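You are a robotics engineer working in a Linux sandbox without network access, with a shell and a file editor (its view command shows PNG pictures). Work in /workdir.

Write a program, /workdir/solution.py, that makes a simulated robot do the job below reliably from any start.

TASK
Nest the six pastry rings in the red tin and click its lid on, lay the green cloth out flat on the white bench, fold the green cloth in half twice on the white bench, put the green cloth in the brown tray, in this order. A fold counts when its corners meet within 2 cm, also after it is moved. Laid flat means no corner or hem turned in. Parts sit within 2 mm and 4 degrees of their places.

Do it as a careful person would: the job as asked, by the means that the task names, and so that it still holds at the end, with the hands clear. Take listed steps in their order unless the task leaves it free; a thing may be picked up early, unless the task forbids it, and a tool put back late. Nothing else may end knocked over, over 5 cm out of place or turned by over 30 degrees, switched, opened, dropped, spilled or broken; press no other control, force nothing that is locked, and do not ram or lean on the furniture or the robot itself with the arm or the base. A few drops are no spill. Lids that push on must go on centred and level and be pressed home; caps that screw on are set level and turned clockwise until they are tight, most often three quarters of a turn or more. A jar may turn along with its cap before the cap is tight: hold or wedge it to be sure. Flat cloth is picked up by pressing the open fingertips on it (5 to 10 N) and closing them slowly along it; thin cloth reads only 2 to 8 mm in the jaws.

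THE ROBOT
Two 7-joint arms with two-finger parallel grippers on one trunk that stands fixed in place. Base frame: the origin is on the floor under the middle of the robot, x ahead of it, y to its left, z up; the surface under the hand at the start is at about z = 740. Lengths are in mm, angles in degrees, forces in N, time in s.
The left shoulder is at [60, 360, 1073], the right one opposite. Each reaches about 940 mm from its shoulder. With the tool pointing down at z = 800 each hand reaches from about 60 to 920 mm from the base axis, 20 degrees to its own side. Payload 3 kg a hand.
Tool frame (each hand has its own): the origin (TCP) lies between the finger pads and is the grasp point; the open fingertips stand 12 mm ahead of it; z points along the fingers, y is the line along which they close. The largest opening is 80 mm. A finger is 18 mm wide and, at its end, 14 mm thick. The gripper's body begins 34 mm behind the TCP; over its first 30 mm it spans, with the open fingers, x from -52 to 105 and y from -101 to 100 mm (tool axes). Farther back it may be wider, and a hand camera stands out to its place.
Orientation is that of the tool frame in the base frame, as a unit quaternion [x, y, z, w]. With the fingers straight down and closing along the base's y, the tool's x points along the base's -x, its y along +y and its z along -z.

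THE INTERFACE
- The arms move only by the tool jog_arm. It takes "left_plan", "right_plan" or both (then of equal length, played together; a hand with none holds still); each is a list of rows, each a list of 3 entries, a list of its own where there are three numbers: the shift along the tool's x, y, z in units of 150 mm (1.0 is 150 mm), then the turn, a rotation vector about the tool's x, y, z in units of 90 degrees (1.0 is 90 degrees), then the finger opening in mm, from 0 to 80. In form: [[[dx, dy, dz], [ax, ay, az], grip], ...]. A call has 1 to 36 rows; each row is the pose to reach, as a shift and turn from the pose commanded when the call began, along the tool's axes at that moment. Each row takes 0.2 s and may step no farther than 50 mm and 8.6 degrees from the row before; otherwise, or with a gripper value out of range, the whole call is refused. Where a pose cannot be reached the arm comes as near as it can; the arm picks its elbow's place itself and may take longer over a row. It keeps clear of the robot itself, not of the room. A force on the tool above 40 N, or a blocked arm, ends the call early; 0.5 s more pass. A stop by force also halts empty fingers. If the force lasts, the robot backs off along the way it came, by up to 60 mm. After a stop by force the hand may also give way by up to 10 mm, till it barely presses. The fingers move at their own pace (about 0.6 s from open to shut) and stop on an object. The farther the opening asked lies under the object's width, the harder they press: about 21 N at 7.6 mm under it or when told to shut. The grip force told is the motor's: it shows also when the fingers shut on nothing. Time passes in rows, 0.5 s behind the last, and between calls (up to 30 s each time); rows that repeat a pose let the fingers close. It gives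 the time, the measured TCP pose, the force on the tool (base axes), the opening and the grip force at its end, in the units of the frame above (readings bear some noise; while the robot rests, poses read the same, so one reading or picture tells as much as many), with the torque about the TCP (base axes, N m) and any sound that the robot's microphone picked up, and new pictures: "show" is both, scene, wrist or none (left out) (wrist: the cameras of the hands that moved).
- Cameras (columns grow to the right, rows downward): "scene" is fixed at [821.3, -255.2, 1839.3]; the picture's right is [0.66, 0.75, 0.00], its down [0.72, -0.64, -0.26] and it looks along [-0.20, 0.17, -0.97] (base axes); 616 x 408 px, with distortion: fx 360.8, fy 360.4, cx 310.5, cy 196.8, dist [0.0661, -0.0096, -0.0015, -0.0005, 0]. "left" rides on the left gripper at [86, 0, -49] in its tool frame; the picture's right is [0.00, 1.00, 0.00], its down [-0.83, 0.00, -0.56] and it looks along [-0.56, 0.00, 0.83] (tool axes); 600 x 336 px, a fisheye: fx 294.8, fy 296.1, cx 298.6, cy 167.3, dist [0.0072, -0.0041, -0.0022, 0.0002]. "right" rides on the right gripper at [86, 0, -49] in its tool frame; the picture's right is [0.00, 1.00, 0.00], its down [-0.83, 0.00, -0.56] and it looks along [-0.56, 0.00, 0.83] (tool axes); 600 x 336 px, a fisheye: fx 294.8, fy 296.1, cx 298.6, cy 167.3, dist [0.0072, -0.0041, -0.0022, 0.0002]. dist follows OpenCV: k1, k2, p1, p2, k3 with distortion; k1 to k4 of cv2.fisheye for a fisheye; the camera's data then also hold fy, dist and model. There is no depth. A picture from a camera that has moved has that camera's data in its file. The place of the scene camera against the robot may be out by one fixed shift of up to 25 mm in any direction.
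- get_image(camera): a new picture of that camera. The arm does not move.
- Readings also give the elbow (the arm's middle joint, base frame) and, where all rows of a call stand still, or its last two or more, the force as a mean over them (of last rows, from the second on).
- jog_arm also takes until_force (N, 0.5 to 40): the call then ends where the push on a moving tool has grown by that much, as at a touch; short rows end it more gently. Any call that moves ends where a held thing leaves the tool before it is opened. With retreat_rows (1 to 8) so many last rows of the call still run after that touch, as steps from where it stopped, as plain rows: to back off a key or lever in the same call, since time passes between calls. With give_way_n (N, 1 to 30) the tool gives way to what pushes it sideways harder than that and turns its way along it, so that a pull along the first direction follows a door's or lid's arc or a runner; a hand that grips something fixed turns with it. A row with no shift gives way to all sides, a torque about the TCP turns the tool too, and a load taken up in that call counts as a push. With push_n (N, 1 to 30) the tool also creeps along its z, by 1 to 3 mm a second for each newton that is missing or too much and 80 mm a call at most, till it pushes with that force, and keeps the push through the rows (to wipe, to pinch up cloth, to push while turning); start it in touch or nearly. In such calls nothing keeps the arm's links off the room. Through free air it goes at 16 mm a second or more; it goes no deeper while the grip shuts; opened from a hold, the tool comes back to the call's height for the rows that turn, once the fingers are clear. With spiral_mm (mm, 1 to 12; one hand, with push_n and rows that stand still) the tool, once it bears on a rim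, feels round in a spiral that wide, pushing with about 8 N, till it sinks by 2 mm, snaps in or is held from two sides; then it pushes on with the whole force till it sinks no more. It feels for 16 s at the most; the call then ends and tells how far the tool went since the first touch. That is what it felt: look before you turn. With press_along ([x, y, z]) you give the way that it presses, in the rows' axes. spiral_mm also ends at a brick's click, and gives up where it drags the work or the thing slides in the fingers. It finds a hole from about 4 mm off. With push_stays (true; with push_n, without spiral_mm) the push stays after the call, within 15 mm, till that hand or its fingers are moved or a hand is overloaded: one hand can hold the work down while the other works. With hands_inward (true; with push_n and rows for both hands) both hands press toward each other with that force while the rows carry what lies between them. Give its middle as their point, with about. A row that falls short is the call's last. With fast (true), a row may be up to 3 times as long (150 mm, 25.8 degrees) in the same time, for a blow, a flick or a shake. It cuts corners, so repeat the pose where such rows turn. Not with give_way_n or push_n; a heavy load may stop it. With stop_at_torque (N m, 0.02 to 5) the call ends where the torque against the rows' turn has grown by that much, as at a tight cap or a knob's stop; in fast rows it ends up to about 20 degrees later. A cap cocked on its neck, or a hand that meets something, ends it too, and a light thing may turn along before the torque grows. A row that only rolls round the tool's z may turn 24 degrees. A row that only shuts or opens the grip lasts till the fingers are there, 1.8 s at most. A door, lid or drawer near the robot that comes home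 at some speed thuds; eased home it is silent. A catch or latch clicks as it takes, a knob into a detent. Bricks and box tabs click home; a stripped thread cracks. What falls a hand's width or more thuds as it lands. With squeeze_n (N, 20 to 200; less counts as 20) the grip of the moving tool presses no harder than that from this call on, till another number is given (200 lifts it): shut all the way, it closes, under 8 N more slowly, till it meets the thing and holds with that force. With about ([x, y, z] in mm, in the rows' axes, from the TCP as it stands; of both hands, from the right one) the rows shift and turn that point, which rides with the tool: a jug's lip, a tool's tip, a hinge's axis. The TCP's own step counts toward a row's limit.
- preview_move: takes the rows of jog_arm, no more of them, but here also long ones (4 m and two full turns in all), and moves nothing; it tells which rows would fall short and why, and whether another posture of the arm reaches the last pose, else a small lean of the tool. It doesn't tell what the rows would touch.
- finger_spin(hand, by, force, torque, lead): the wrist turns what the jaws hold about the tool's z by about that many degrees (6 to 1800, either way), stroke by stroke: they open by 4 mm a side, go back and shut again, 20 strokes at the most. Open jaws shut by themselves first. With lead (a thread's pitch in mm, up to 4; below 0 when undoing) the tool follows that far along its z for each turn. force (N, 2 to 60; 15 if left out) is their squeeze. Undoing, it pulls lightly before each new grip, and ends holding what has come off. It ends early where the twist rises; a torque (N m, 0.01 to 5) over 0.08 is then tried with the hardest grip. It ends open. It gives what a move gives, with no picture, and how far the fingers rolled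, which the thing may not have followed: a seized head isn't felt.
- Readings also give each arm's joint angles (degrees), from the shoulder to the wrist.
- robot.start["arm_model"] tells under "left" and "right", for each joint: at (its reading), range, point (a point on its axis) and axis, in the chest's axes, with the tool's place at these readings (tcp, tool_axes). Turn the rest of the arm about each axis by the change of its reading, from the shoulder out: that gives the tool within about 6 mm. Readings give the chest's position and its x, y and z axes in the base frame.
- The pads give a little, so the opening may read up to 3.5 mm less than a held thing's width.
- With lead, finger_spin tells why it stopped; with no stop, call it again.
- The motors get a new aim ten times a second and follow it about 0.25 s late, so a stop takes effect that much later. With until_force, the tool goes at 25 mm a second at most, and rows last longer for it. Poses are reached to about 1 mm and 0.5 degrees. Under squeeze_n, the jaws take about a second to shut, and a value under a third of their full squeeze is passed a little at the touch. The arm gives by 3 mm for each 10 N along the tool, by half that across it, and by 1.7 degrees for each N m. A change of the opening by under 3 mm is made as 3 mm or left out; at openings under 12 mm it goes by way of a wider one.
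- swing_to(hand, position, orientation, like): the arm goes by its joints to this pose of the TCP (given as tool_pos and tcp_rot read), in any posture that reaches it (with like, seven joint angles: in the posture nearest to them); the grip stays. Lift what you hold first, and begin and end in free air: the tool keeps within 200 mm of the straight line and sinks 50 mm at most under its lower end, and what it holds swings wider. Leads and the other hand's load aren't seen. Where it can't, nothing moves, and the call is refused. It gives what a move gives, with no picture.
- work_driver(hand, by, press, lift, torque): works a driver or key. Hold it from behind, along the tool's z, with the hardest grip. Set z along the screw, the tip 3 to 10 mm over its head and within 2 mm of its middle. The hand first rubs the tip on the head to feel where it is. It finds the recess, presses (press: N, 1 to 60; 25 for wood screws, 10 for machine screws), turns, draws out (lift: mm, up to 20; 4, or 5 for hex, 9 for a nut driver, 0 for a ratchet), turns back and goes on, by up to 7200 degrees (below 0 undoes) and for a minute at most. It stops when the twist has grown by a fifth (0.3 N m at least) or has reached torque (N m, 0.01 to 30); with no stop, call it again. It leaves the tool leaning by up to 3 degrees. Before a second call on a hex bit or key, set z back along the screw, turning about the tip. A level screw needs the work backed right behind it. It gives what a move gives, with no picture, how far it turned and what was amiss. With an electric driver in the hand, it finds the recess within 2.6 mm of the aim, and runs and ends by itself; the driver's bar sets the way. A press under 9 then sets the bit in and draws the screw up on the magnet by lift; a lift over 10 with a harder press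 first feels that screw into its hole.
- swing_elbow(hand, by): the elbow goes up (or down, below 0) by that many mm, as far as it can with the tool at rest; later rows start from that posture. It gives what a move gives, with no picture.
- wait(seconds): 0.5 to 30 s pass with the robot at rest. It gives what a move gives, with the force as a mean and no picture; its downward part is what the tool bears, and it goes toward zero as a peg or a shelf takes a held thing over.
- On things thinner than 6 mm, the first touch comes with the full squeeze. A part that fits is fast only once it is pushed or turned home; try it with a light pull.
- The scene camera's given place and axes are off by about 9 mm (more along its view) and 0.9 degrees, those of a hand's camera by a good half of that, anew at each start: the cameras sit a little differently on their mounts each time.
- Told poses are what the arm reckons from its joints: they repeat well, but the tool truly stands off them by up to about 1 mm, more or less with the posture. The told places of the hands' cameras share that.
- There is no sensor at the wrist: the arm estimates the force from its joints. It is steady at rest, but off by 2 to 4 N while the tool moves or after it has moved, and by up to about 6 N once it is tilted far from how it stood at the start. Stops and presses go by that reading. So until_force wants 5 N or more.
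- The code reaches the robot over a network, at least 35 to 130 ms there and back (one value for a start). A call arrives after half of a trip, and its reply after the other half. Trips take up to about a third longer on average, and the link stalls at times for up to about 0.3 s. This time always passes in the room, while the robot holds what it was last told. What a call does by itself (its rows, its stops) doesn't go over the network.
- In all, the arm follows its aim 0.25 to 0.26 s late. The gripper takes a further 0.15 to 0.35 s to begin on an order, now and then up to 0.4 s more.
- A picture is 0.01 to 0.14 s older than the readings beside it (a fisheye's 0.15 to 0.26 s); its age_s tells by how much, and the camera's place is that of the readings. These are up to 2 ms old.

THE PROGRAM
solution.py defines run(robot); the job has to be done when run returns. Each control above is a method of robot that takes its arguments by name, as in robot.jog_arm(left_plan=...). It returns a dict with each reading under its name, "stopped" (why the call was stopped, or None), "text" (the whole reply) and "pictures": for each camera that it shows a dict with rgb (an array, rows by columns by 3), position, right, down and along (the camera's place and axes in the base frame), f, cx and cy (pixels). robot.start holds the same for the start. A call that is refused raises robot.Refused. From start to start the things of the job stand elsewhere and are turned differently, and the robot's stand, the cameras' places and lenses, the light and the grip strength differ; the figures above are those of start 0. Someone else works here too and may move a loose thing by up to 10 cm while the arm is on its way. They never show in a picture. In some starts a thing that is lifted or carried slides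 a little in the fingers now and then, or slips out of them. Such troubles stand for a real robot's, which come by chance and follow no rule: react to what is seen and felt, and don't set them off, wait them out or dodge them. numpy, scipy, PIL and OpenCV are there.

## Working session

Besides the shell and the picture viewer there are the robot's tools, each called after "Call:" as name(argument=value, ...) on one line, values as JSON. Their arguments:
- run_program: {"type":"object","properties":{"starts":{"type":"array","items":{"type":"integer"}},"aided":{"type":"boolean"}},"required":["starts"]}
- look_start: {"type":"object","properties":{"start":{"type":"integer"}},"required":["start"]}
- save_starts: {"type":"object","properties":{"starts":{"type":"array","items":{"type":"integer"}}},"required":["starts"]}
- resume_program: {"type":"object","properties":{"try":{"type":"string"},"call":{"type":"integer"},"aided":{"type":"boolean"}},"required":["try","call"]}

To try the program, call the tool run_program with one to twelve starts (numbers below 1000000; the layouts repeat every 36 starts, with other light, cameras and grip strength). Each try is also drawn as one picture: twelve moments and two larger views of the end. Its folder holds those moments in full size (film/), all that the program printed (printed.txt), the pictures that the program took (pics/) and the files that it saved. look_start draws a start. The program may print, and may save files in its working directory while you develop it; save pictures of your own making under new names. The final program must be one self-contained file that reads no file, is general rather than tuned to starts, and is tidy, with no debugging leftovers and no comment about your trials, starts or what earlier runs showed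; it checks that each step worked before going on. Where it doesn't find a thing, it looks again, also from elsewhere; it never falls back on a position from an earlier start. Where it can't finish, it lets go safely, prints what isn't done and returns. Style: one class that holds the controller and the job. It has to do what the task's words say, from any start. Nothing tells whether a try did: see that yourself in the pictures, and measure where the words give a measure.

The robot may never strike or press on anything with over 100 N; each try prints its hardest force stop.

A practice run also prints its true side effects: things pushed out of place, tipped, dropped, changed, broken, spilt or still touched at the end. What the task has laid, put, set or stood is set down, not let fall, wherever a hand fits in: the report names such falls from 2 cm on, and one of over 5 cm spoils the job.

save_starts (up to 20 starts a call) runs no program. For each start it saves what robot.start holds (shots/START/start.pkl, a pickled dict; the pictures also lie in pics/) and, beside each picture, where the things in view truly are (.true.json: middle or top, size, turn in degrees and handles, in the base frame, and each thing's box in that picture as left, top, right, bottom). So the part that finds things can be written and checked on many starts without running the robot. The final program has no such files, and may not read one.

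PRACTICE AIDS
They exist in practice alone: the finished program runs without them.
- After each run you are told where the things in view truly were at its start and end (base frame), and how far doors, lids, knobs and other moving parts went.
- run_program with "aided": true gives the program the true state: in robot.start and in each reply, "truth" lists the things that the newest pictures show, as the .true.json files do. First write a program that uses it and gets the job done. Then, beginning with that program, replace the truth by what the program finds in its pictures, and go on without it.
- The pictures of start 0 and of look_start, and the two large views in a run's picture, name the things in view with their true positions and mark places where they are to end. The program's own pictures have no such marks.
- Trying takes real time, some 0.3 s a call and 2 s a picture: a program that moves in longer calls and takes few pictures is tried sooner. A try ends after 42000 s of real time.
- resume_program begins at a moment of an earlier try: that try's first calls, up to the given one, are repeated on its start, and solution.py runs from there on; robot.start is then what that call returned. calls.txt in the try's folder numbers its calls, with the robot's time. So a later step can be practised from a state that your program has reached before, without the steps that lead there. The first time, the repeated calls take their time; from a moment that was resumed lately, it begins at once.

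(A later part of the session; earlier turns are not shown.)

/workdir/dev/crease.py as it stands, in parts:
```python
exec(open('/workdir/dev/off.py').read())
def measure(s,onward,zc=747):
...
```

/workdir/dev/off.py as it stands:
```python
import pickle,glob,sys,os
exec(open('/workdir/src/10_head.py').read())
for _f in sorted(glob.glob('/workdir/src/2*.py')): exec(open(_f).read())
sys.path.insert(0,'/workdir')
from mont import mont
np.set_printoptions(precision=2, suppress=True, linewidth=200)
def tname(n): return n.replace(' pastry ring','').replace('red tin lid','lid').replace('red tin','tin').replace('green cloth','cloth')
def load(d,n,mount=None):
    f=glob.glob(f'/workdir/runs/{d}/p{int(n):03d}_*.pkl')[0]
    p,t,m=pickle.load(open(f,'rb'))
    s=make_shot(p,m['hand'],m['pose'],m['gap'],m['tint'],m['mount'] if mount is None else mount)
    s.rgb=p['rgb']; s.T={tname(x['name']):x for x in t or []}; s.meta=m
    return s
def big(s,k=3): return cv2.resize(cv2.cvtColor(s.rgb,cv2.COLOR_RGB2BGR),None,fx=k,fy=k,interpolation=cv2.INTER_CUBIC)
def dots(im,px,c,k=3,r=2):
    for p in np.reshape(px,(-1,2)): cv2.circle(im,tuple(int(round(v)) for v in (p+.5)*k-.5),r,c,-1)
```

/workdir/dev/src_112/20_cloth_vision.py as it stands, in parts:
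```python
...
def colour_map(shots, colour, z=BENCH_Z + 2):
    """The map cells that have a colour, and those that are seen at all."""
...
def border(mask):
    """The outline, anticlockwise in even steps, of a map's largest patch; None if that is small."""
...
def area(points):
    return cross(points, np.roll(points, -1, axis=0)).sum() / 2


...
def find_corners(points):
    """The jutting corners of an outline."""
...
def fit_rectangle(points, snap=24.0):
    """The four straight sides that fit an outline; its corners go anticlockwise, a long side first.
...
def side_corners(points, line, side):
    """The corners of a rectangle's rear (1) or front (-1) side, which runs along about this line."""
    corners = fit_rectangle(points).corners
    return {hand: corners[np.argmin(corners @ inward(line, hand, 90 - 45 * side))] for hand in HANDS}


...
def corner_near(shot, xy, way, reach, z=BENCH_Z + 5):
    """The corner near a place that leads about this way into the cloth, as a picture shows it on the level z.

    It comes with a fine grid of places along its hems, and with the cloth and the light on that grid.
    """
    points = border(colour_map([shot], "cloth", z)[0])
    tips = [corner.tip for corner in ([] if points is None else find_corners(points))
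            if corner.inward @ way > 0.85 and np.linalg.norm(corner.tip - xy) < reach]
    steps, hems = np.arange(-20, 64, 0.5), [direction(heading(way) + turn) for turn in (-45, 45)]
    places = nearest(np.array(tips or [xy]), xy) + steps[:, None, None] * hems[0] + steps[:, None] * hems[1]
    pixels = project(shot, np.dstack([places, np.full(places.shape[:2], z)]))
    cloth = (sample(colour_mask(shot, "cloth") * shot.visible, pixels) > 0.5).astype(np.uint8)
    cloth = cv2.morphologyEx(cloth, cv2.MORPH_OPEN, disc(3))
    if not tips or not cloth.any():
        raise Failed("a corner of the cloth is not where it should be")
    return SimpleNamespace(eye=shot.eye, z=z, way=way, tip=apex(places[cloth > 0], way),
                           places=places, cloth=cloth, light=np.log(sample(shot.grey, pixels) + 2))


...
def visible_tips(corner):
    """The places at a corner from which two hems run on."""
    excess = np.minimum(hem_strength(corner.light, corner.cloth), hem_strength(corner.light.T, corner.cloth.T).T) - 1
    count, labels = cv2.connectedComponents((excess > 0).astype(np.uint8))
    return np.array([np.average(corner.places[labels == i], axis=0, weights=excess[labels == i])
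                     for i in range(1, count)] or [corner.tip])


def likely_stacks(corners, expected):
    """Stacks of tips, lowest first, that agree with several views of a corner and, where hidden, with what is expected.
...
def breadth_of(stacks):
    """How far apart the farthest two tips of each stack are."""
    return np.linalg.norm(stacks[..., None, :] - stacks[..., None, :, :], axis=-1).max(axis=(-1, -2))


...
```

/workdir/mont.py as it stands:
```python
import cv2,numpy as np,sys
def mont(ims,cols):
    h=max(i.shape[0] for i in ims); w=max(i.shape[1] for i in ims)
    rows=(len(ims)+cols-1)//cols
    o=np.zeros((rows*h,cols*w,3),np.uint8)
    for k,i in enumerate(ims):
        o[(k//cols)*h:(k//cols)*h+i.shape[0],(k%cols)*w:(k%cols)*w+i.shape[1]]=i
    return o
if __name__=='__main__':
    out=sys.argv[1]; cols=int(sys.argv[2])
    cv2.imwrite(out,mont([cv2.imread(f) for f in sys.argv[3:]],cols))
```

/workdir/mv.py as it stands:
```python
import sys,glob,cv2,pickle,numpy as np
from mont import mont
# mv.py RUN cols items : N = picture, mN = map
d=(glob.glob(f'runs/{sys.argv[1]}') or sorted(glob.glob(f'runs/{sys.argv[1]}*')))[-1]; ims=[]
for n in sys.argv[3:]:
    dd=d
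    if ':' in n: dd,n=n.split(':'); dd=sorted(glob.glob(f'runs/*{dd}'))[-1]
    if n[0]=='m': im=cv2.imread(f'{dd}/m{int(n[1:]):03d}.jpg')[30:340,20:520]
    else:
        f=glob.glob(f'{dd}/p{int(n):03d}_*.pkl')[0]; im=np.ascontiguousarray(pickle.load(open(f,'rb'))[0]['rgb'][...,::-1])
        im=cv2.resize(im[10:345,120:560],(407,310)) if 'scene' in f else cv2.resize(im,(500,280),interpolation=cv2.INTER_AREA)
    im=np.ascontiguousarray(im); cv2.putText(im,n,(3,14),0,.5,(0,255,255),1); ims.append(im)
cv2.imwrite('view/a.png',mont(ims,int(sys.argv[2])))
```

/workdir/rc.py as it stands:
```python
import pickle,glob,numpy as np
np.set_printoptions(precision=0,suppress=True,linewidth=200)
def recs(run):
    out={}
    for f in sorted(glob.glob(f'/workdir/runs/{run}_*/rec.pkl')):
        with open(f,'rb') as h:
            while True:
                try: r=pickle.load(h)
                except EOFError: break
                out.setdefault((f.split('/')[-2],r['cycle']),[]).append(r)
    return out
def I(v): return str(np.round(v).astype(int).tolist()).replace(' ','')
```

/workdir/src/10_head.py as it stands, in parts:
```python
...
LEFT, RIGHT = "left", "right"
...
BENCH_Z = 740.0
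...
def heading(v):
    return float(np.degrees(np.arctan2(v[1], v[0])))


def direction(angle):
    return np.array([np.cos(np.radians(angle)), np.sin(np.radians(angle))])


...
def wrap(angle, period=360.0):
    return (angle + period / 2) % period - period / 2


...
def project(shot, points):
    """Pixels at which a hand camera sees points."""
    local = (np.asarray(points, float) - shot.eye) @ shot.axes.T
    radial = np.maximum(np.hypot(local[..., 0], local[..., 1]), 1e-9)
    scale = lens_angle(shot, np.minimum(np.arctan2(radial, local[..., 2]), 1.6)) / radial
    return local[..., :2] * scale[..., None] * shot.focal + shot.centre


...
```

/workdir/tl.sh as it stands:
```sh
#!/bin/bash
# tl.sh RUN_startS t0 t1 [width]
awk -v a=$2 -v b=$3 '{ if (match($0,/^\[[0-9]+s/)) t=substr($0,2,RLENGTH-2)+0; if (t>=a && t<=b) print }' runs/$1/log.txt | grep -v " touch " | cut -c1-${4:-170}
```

View /workdir/view/a.png

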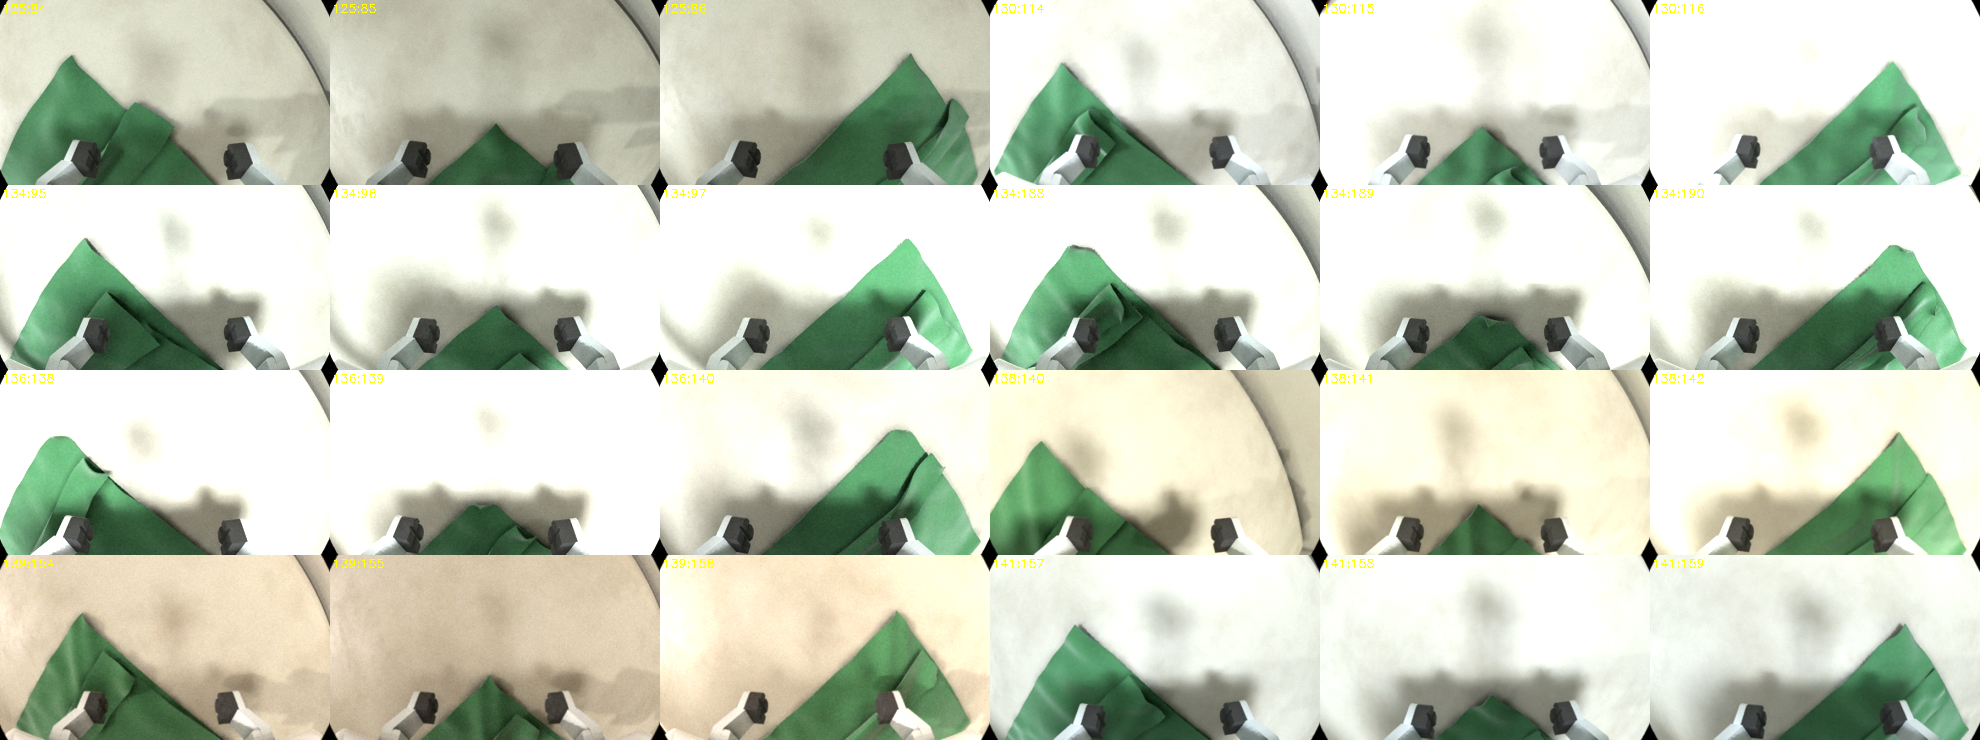

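```bash
cd /workdir; cat > /tmp/d2.py <<'E'
src=open('/workdir/dev/off.py').read(); exec(src)
import inspect as _i, time
code=open('/workdir/src/20_cloth_vision.py').read().replace('np.arange(-20, 64, 0.5)','np.arange(-20, 112, 0.5)'); exec(code)
from rc import recs,I
out={1:[],2:[]}
for key,rs in recs('112').items():
    for r in rs:
        if r['kind']=='inspect' and len(r['mean'])<=2:
            points,side=r['points'],r['side']; tip=side_corners(points,90.,side)[LEFT]; yaw=wrap(fit_rectangle(points).axis,90)-90+45*side; cs=[]
            for n in (r['n']-2,r['n']-1,r['n']):
                with suppress(Failed): cs.append(corner_near(load(key[0],n),tip,direction(yaw),35))
            far=[int((np.linalg.norm(visible_tips(c)-c.tip,axis=1)>35).sum()) for c in cs]
            b=r['true']['L' if side>0 else 'l']; exp=np.array([b,b+[-6,-3,0]])
            st=likely_stacks(cs,exp)
            out[len(r['mean'])].append(''.join(map(str,far))+f":{np.mean(breadth_of(st)<20):.1f}")
for k in out: print(k,*out[k])
E
time python3 /tmp/d2.py
```

```text
1 00:1.0 000:1.0 00:1.0 000:1.0 00:1.0 01:1.0 000:1.0 212:0.1 000:1.0 000:1.0 000:1.0 000:1.0 000:1.0 000:1.0 000:1.0 001:1.0 000:1.0 000:1.0 000:1.0 000:1.0 000:1.0 000:1.0 00:1.0 00:1.0 00:1.0 000:1.0 00:1.0 000:1.0 000:1.0 00:1.0 000:1.0 000:1.0 000:1.0 000:1.0 000:1.0 000:1.0 00:1.0 00:1.0 00:1.0 00:1.0 000:1.0 000:1.0 000:1.0 000:1.0
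2 11:0.1 313:0.0 102:1.0 103:1.0 217:0.0 703:0.0 213:0.0 526:0.0 201:1.0 355:0.0 210:1.0 514:0.0 325:0.0 313:0.0 452:0.0 815:0.0 35:0.0 74:0.0 56:0.0 224:0.0 21:0.7 323:0.0 233:0.0 32:0.0 111:0.9 112:0.0 212:0.0 522:0.0 24:0.0 13:0.1 321:0.0 35:0.0 314:0.0 413:0.0
real	2m32.748s
user	2m21.786s
sys	0m2.945s
```

```bash
cd /workdir; sed -n 1,94p src/20_cloth_vision.py; cat > /tmp/d3.py <<'E'
src=open('/workdir/dev/off.py').read(); exec(src)
from rc import recs,I
for key,rs in recs('112').items():
    for r in rs:
        if r['kind']=='inspect':
            points,side=r['points'],r['side']; tip=side_corners(points,90.,side)[LEFT]; yaw=wrap(fit_rectangle(points).axis,90)-90+45*side
            for n in (r['n']-2,r['n']-1,r['n']):
                s=load(key[0],n)
                try: corner_near(s,tip,direction(yaw),35)
                except Failed:
                    p=border(colour_map([s],'cloth',BENCH_Z+5)[0])
                    print(key[0][-3:],n,n-r['n'],side,I(s.pose),I(project(s,np.r_[tip,745])),None if p is None else round(area(p)))
E
python3 /tmp/d3.py; python3 mv.py 112_start110 2 79 80 167 168
```

```text
# ---------------------------------------------------------------- the cloth in pictures

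def colour_map(shots, colour, z=BENCH_Z + 2):
    """The map cells that have a colour, and those that are seen at all."""
    seen = sum(map_of(shot, shot.visible, z) for shot in shots)
    coloured = sum(map_of(shot, colour_mask(shot, colour) * shot.visible, z) for shot in shots)
    mask = (coloured > np.maximum(0.5 * seen, 0.3)).astype(np.uint8)
    mask = cv2.morphologyEx(cv2.morphologyEx(mask, cv2.MORPH_OPEN, disc(3)), cv2.MORPH_CLOSE, disc(3))
    return mask, seen > 0.5


def border(mask):
    """The outline, anticlockwise in even steps, of a map's largest patch; None if that is small."""
    contours = cv2.findContours(mask, cv2.RETR_EXTERNAL, cv2.CHAIN_APPROX_NONE)[0]
    contour = max(contours, key=cv2.contourArea, default=None)
    if contour is None or cv2.contourArea(contour) * CELL ** 2 < 4000:
        return None
    points = to_bench(contour[:, 0])
    points = gaussian_filter1d(points, 1.2, axis=0, mode="wrap")
    if area(points) < 0:
        points = points[::-1]
    closed = np.vstack([points, points[:1]])
    run = np.r_[0, np.cumsum(np.linalg.norm(np.diff(closed, axis=0), axis=1))]
    steps = np.arange(0, run[-1] - 1, CELL)
    points = np.c_[np.interp(steps, run, closed[:, 0]), np.interp(steps, run, closed[:, 1])]
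    tangents = unit(np.roll(points, -2, axis=0) - np.roll(points, 2, axis=0))
    return points + 0.45 * CELL * tangents[:, ::-1] * [1, -1]


def cross(a, b):
    return a[..., 0] * b[..., 1] - a[..., 1] * b[..., 0]


def area(points):
    return cross(points, np.roll(points, -1, axis=0)).sum() / 2


def fit_line(points):
    """A point on the line through these points, and its direction from the first to the last."""
    middle = points.mean(axis=0)
    along = np.linalg.svd(points - middle)[2][0]
    return middle, along * np.sign((points[-1] - points[0]) @ along)


def meet(first, second):
    """Where two lines cross."""
    return first[0] + first[1] * cross(second[0] - first[0], second[1]) / cross(first[1], second[1])


def find_corners(points):
    """The jutting corners of an outline."""
    ahead, behind = (unit(np.roll(points, -step, axis=0) - points) for step in (14, -14))
    angles = np.degrees(np.arctan2(cross(ahead, behind), (ahead * behind).sum(axis=1))) % 360
    corners = []
    for index in np.flatnonzero((angles < 135) & (angles == minimum_filter1d(angles, 29, mode="wrap"))):
        sides = [np.take(points, index + way * np.arange(3, 22), axis=0, mode="wrap") for way in (1, -1)]
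        lines = [fit_line(side) for side in sides]
        angle = np.degrees(np.arccos(np.clip(lines[0][1] @ lines[1][1], -1, 1)))
        peak = meet(*lines) if 25 < angle < 150 else points[index]
        blunt = float(np.linalg.norm(peak - points[index]))
        rough = max(np.abs(cross(side - line[0], line[1])).max() for side, line in zip(sides, lines))
        corners.append(SimpleNamespace(
            tip=peak if blunt < 5 else points[index], angle=angle, blunt=blunt,
            inward=unit(ahead[index] + behind[index]), flaw=blunt + rough + abs(angle - 90) / 4))
    return corners


def nearest(points, places):
    """The points of an outline that are nearest to some places."""
    return points[np.linalg.norm(points - np.asarray(places)[..., None, :], axis=-1).argmin(axis=-1)]


def depth_in(points, xy):
    """How far a place lies inside an outline; below 0, outside."""
    return cv2.pointPolygonTest(points.astype(np.float32), (float(xy[0]), float(xy[1])), True)


def fit_rectangle(points, snap=24.0):
    """The four straight sides that fit an outline; its corners go anticlockwise, a long side first.

    Where the outline has a sharp corner close by, that is taken.
    """
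    box = cv2.boxPoints(cv2.minAreaRect(points.astype(np.float32))).astype(float)
    box = box if area(box) > 0 else box[::-1]
    box = np.roll(box, -int(np.linalg.norm(box[1] - box[0]) < np.linalg.norm(box[2] - box[1])), axis=0)
    lines = [fit_line(nearest(points, np.linspace(a, b, 40)[3:-3])) for a, b in zip(box, np.roll(box, -1, axis=0))]
    corners = box
    if all(cross(lines[i - 1][1], lines[i][1]) > 0.8 for i in range(4)):
        corners = np.array([meet(lines[i - 1], lines[i]) for i in range(4)])
    sharp = [corner for corner in find_corners(points) if abs(corner.angle - 90) < 20 and corner.blunt < 7]
    matches = [[corner.tip for corner in sharp if np.linalg.norm(corner.tip - xy) < snap] for xy in corners]
    corners = np.array([tips[0] if tips else xy for tips, xy in zip(matches, corners)])
110 71 -1 1 [492,328,808,-48,27,0] [303,240] None
110 98 -1 1 [485,301,807,-47,27,0] [302,241] None
110 118 -1 1 [463,114,807,-49,27,0] [302,241] None
110 159 -1 1 [507,351,808,-47,27,0] [304,240] None
110 162 -1 -1 [844,326,807,-137,27,0] [302,241] None
136 69 -1 1 [426,311,808,-50,27,0] [283,241] None
136 72 -1 -1 [772,272,807,-139,27,0] [285,242] None
136 89 -1 1 [418,139,807,-52,27,0] [283,241] None
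136 92 -1 -1 [764,95,807,-142,27,0] [284,242] None
136 116 -1 1 [454,344,808,-49,27,0] [285,240] None
136 136 -1 1 [440,141,807,-53,27,0] [283,240] None
138 66 -1 1 [456,282,807,-45,27,0] [294,244] None
138 86 -1 1 [436,111,809,-44,27,0] [295,241] None
138 121 -1 -1 [843,278,807,-139,27,0] [296,240] None
138 141 -1 -1 [836,93,807,-132,30,8] [282,247] None
141 79 -1 1 [453,340,808,-47,27,0] [310,243] None
141 82 -1 -1 [799,319,807,-137,27,0] [310,242] None
141 99 -1 1 [439,125,807,-50,27,0] [310,244] None
141 102 -1 -1 [787,92,807,-140,27,0] [311,243] None
141 135 -1 1 [426,309,808,-47,27,0] [310,244] None
141 138 -1 -1 [772,291,807,-137,27,0] [311,242] None
141 158 -1 -1 [774,98,806,-141,27,0] [311,242] None
```

View /workdir/view/a.png

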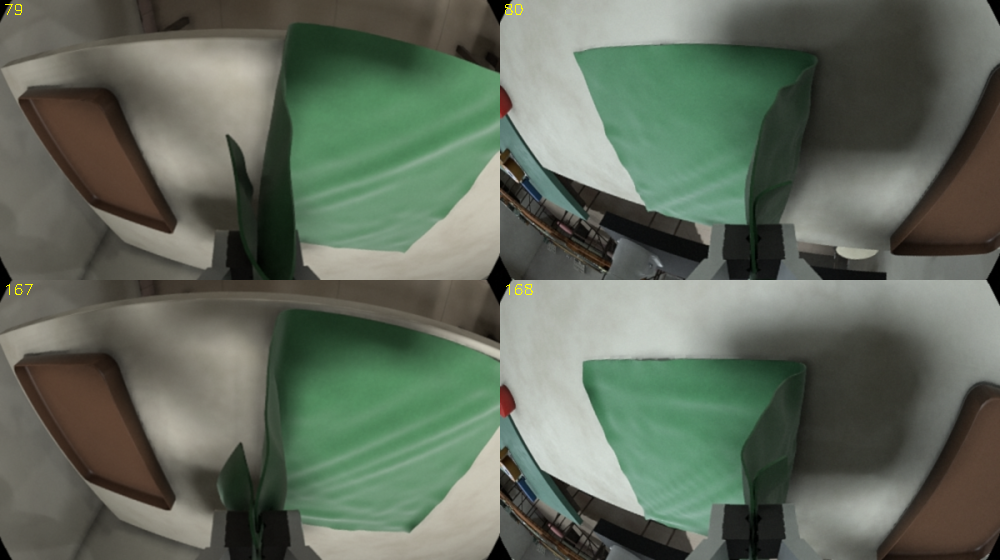

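```bash
cd /workdir; cat > /tmp/d4.py <<'E'
src=open('/workdir/dev/off.py').read(); exec(src)
from rc import recs,I
for n in (79,80,167,168):
    s=load('112_start110',n); p=border(colour_map([s],'cloth',BENCH_Z+5)[0])
    print(n,I(s.pose),round(area(p)),I(p.mean(axis=0)),[(I(c.tip),round(heading(c.inward)),round(c.angle)) for c in find_corners(p)],s.T['cloth']['own_corners'])
E
python3 /tmp/d4.py; ./tl.sh 112_start110 595 632
```

```text
79 [485,-131,895,-1,-9,-14] 81457 [624,-25] [('[444,-139]', 42, 96), ('[727,-173]', 143, 60), ('[797,-37]', 154, 121), ('[798,102]', -138, 82)] [[801.0, -166.0, 870.0], [456.0, -150.0, 858.0], [456.0, 121.0, 748.0], [806.0, 105.0, 744.0]]
80 [783,-157,896,179,-9,-14] 84901 [404,585] [('[161,602]', -57, 11), ('[480,470]', 141, 90), ('[672,537]', 138, 74), ('[642,679]', -124, 108), ('[184,679]', -38, 82)] [[801.0, -166.0, 870.0], [456.0, -150.0, 858.0], [456.0, 121.0, 748.0], [806.0, 105.0, 744.0]]
167 [501,-143,896,0,-8,-14] 87552 [652,-69] [('[465,-159]', 42, 101), ('[632,-199]', -11, 35), ('[769,-242]', 145, 65), ('[819,-35]', 156, 112), ('[804,105]', -134, 94)] [[831.0, -172.0, 869.0], [491.0, -159.0, 856.0], [467.0, 107.0, 748.0], [811.0, 100.0, 741.0]]
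168 [809,-166,895,178,-1,-14] 82767 [411,590] [('[151,617]', -42, 31), ('[479,476]', 129, 91), ('[675,541]', 145, 78), ('[655,679]', -138, 85), ('[185,679]', -45, 93)] [[831.0, -173.0, 869.0], [491.0, -159.0, 856.0], [467.0, 107.0, 748.0], [811.0, 100.0, 741.0]]
[602s p75] MARK inspect -1 1 est 0 P 1.00 true 0 xy 0 err [[0,-1,-1]]
[602s p75] plan 0 177 190
[626s p77] pinch left [499.  -64.  754.8  -2.9  -7.9  -0.1] Fz 11 gap 2.8 right [ 794.5 -104.5  753.9  176.4    0.5    0.2] Fz 10 gap 2.9
[626s p78]   pinched L[491,323,7] T-L[-22,-413,-3] l[842,297,4] t-l[-28,-419,-3] nn 420 top 31
[632s p80] fold_over FAILED the corners of the cloth are not where they should be
[632s p80] MARK REDO the corners of the cloth are not where they should be
```

```bash
cd /workdir; ls runs/112_start133 | grep -E "p0(7[4-9]|8[0-6])"; ls runs/112_start133/film; python3 mv.py 112_start133 2 77 80 81 82
```

```text
p074_left.pkl
p075_left.pkl
p076_right.pkl
p077_scene.pkl
p078_left.pkl
p079_right.pkl
p080_left.pkl
p081_right.pkl
p082_right.pkl
p083_right.pkl
p084_right.pkl
p085_right.pkl
p086_right.pkl
00_0s.png
01_84s.png
02_133s.png
03_260s.png
04_472s.png
05_670s.png
06_793s.png
07_975s.png
08_1130s.png
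09_1470s.png
10_1638s.png
11_1864s.png
```

View /workdir/view/a.png

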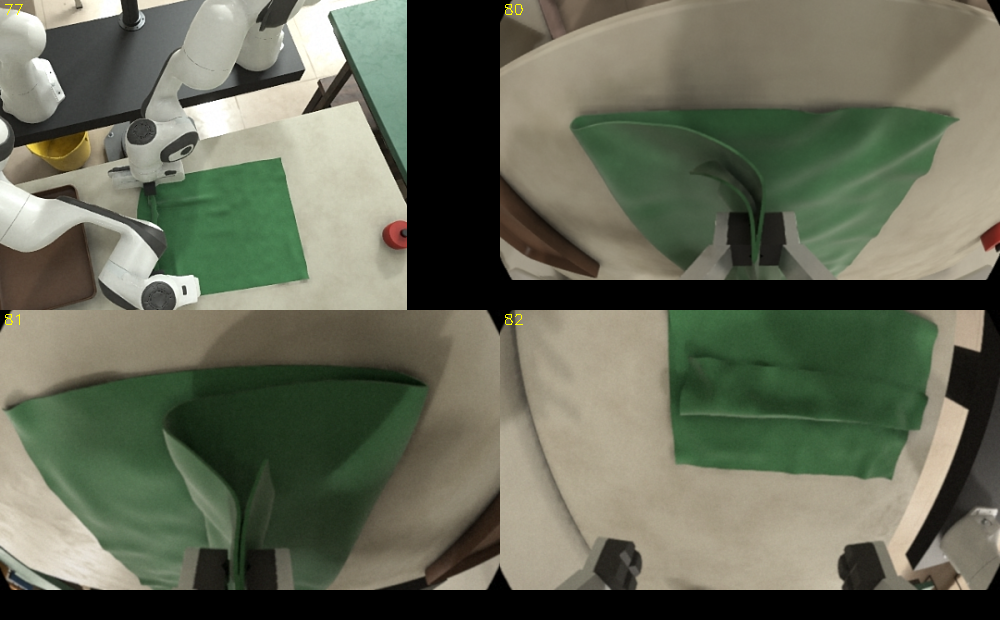

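```bash
cd /workdir; for d in runs/109* runs/110* runs/112_start*; do grep -E "released|ironed" $d/log.txt | grep " all " | sed "s/^/${d##*runs/} /" | cut -c1-130; done; grep -h "lies_folded 2" runs/112*/log.txt | cut -c1-120; grep -B3 "lies_folded 2" runs/112*/log.txt | grep cloth_outline | cut -c1-50
```

```text
112_start110 [1083s p128]   released L[455,114,0] T[-16,-138,4] t[108,-137,19] l[122,-21,5] all 181 top 33
112_start110 [1096s p129]   ironed L[463,114,1] T[-20,-140,5] t[73,-141,18] l[110,-32,5] all 169 top 26
112_start110 [1109s p130]   ironed L[467,114,1] T[-24,-142,3] t[-19,-118,2] l[113,-33,5] all 175 top 67
112_start125 [650s p92]   released L[465,159,1] T[0,-138,5] t[157,-171,24] l[128,-19,4] all 233 top 37
112_start125 [663s p93]   ironed L[473,160,1] T[-3,-138,5] t[99,-198,7] l[129,-33,3] all 221 top 39
112_start125 [676s p94]   ironed L[479,160,1] T[-6,-138,6] t[41,-203,15] l[123,-41,3] all 208 top 34
112_start125 [1715s p173]   released L[405,84,9] T[-13,-109,-6] t[103,-114,20] l[115,1,2] all 169 top 40
112_start125 [1728s p174]   ironed L[412,83,9] T[-13,-110,-6] t[76,-115,25] l[81,4,2] all 148 top 39
112_start125 [1741s p175]   ironed L[416,83,8] T[-14,-109,-5] t[76,-115,26] l[78,7,0] all 148 top 39
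112_start141 [791s p109]   released L[430,132,4] T[-13,-107,15] t[92,-151,14] l[116,-20,6] all 177 top 43
112_start141 [804s p110]   ironed L[439,134,3] T[-17,-107,17] t[74,-154,19] l[47,-54,25] all 172 top 37
112_start141 [817s p111]   ironed L[443,133,3] T[-17,-106,17] t[25,-157,25] l[63,-55,43] all 161 top 46
112_start141 [1357s p165]   released L[436,133,16] T[-11,-106,7] t[71,-135,5] l[98,-11,-8] all 153 top 25
112_start141 [1370s p166]   ironed L[442,133,14] T[-13,-110,7] t[15,-130,26] l[25,-21,27] all 133 top 42
112_start141 [1384s p167]   ironed L[448,134,9] T[-21,-115,-4] t[-38,-120,-8] l[-17,-6,2] all 126 top 26
112_start143 [1031s p113]   released L[492,84,5] T[7,-110,0] t[101,-94,25] l[107,6,13] all 154 top 36
112_start143 [1044s p114]   ironed L[498,84,5] T[6,-110,0] t[82,-102,28] l[111,-1,11] all 152 top 37
112_start143 [1057s p115]   ironed L[502,85,4] T[7,-111,2] t[43,-96,36] l[113,-5,8] all 150 top 40
   lies_folded 2 False mid [506.1 -45.9] ax 77 L [271.4 263. ] B [173.9 132.6] rough 18 blunt 13
   lies_folded 2 True mid [544.  20.] ax 82 L [254.5 255.7] B [176.6 182.4] rough 8 blunt 13
   lies_folded 2 True mid [497.2 -33.6] ax -90 L [244.4 250.3] B [175.2 177.7] rough 8 blunt 9
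   lies_folded 2 True mid [506.2  -3.1] ax 80 L [249.3 243.1] B [175.5 176.7] rough 5 blunt 7
   lies_folded 2 True mid [499.    1.3] ax 81 L [248.  251.5] B [177.1 184.9] rough 8 blunt 14
   lies_folded 2 False mid [589.7 -35.4] ax -90 L [252.8 259.6] B [163.3 175.4] rough 6 blunt 8
runs/112_start110/log.txt-[1117s p132] cloth_outli
runs/112_start125/log.txt-[683s p96] cloth_outline
runs/112_start125/log.txt-[1750s p177] cloth_outli
runs/112_start141/log.txt-[826s p113] cloth_outlin
runs/112_start141/log.txt-[1394s p169] cloth_outli
runs/112_start143/log.txt-[1066s p117] cloth_outli
```

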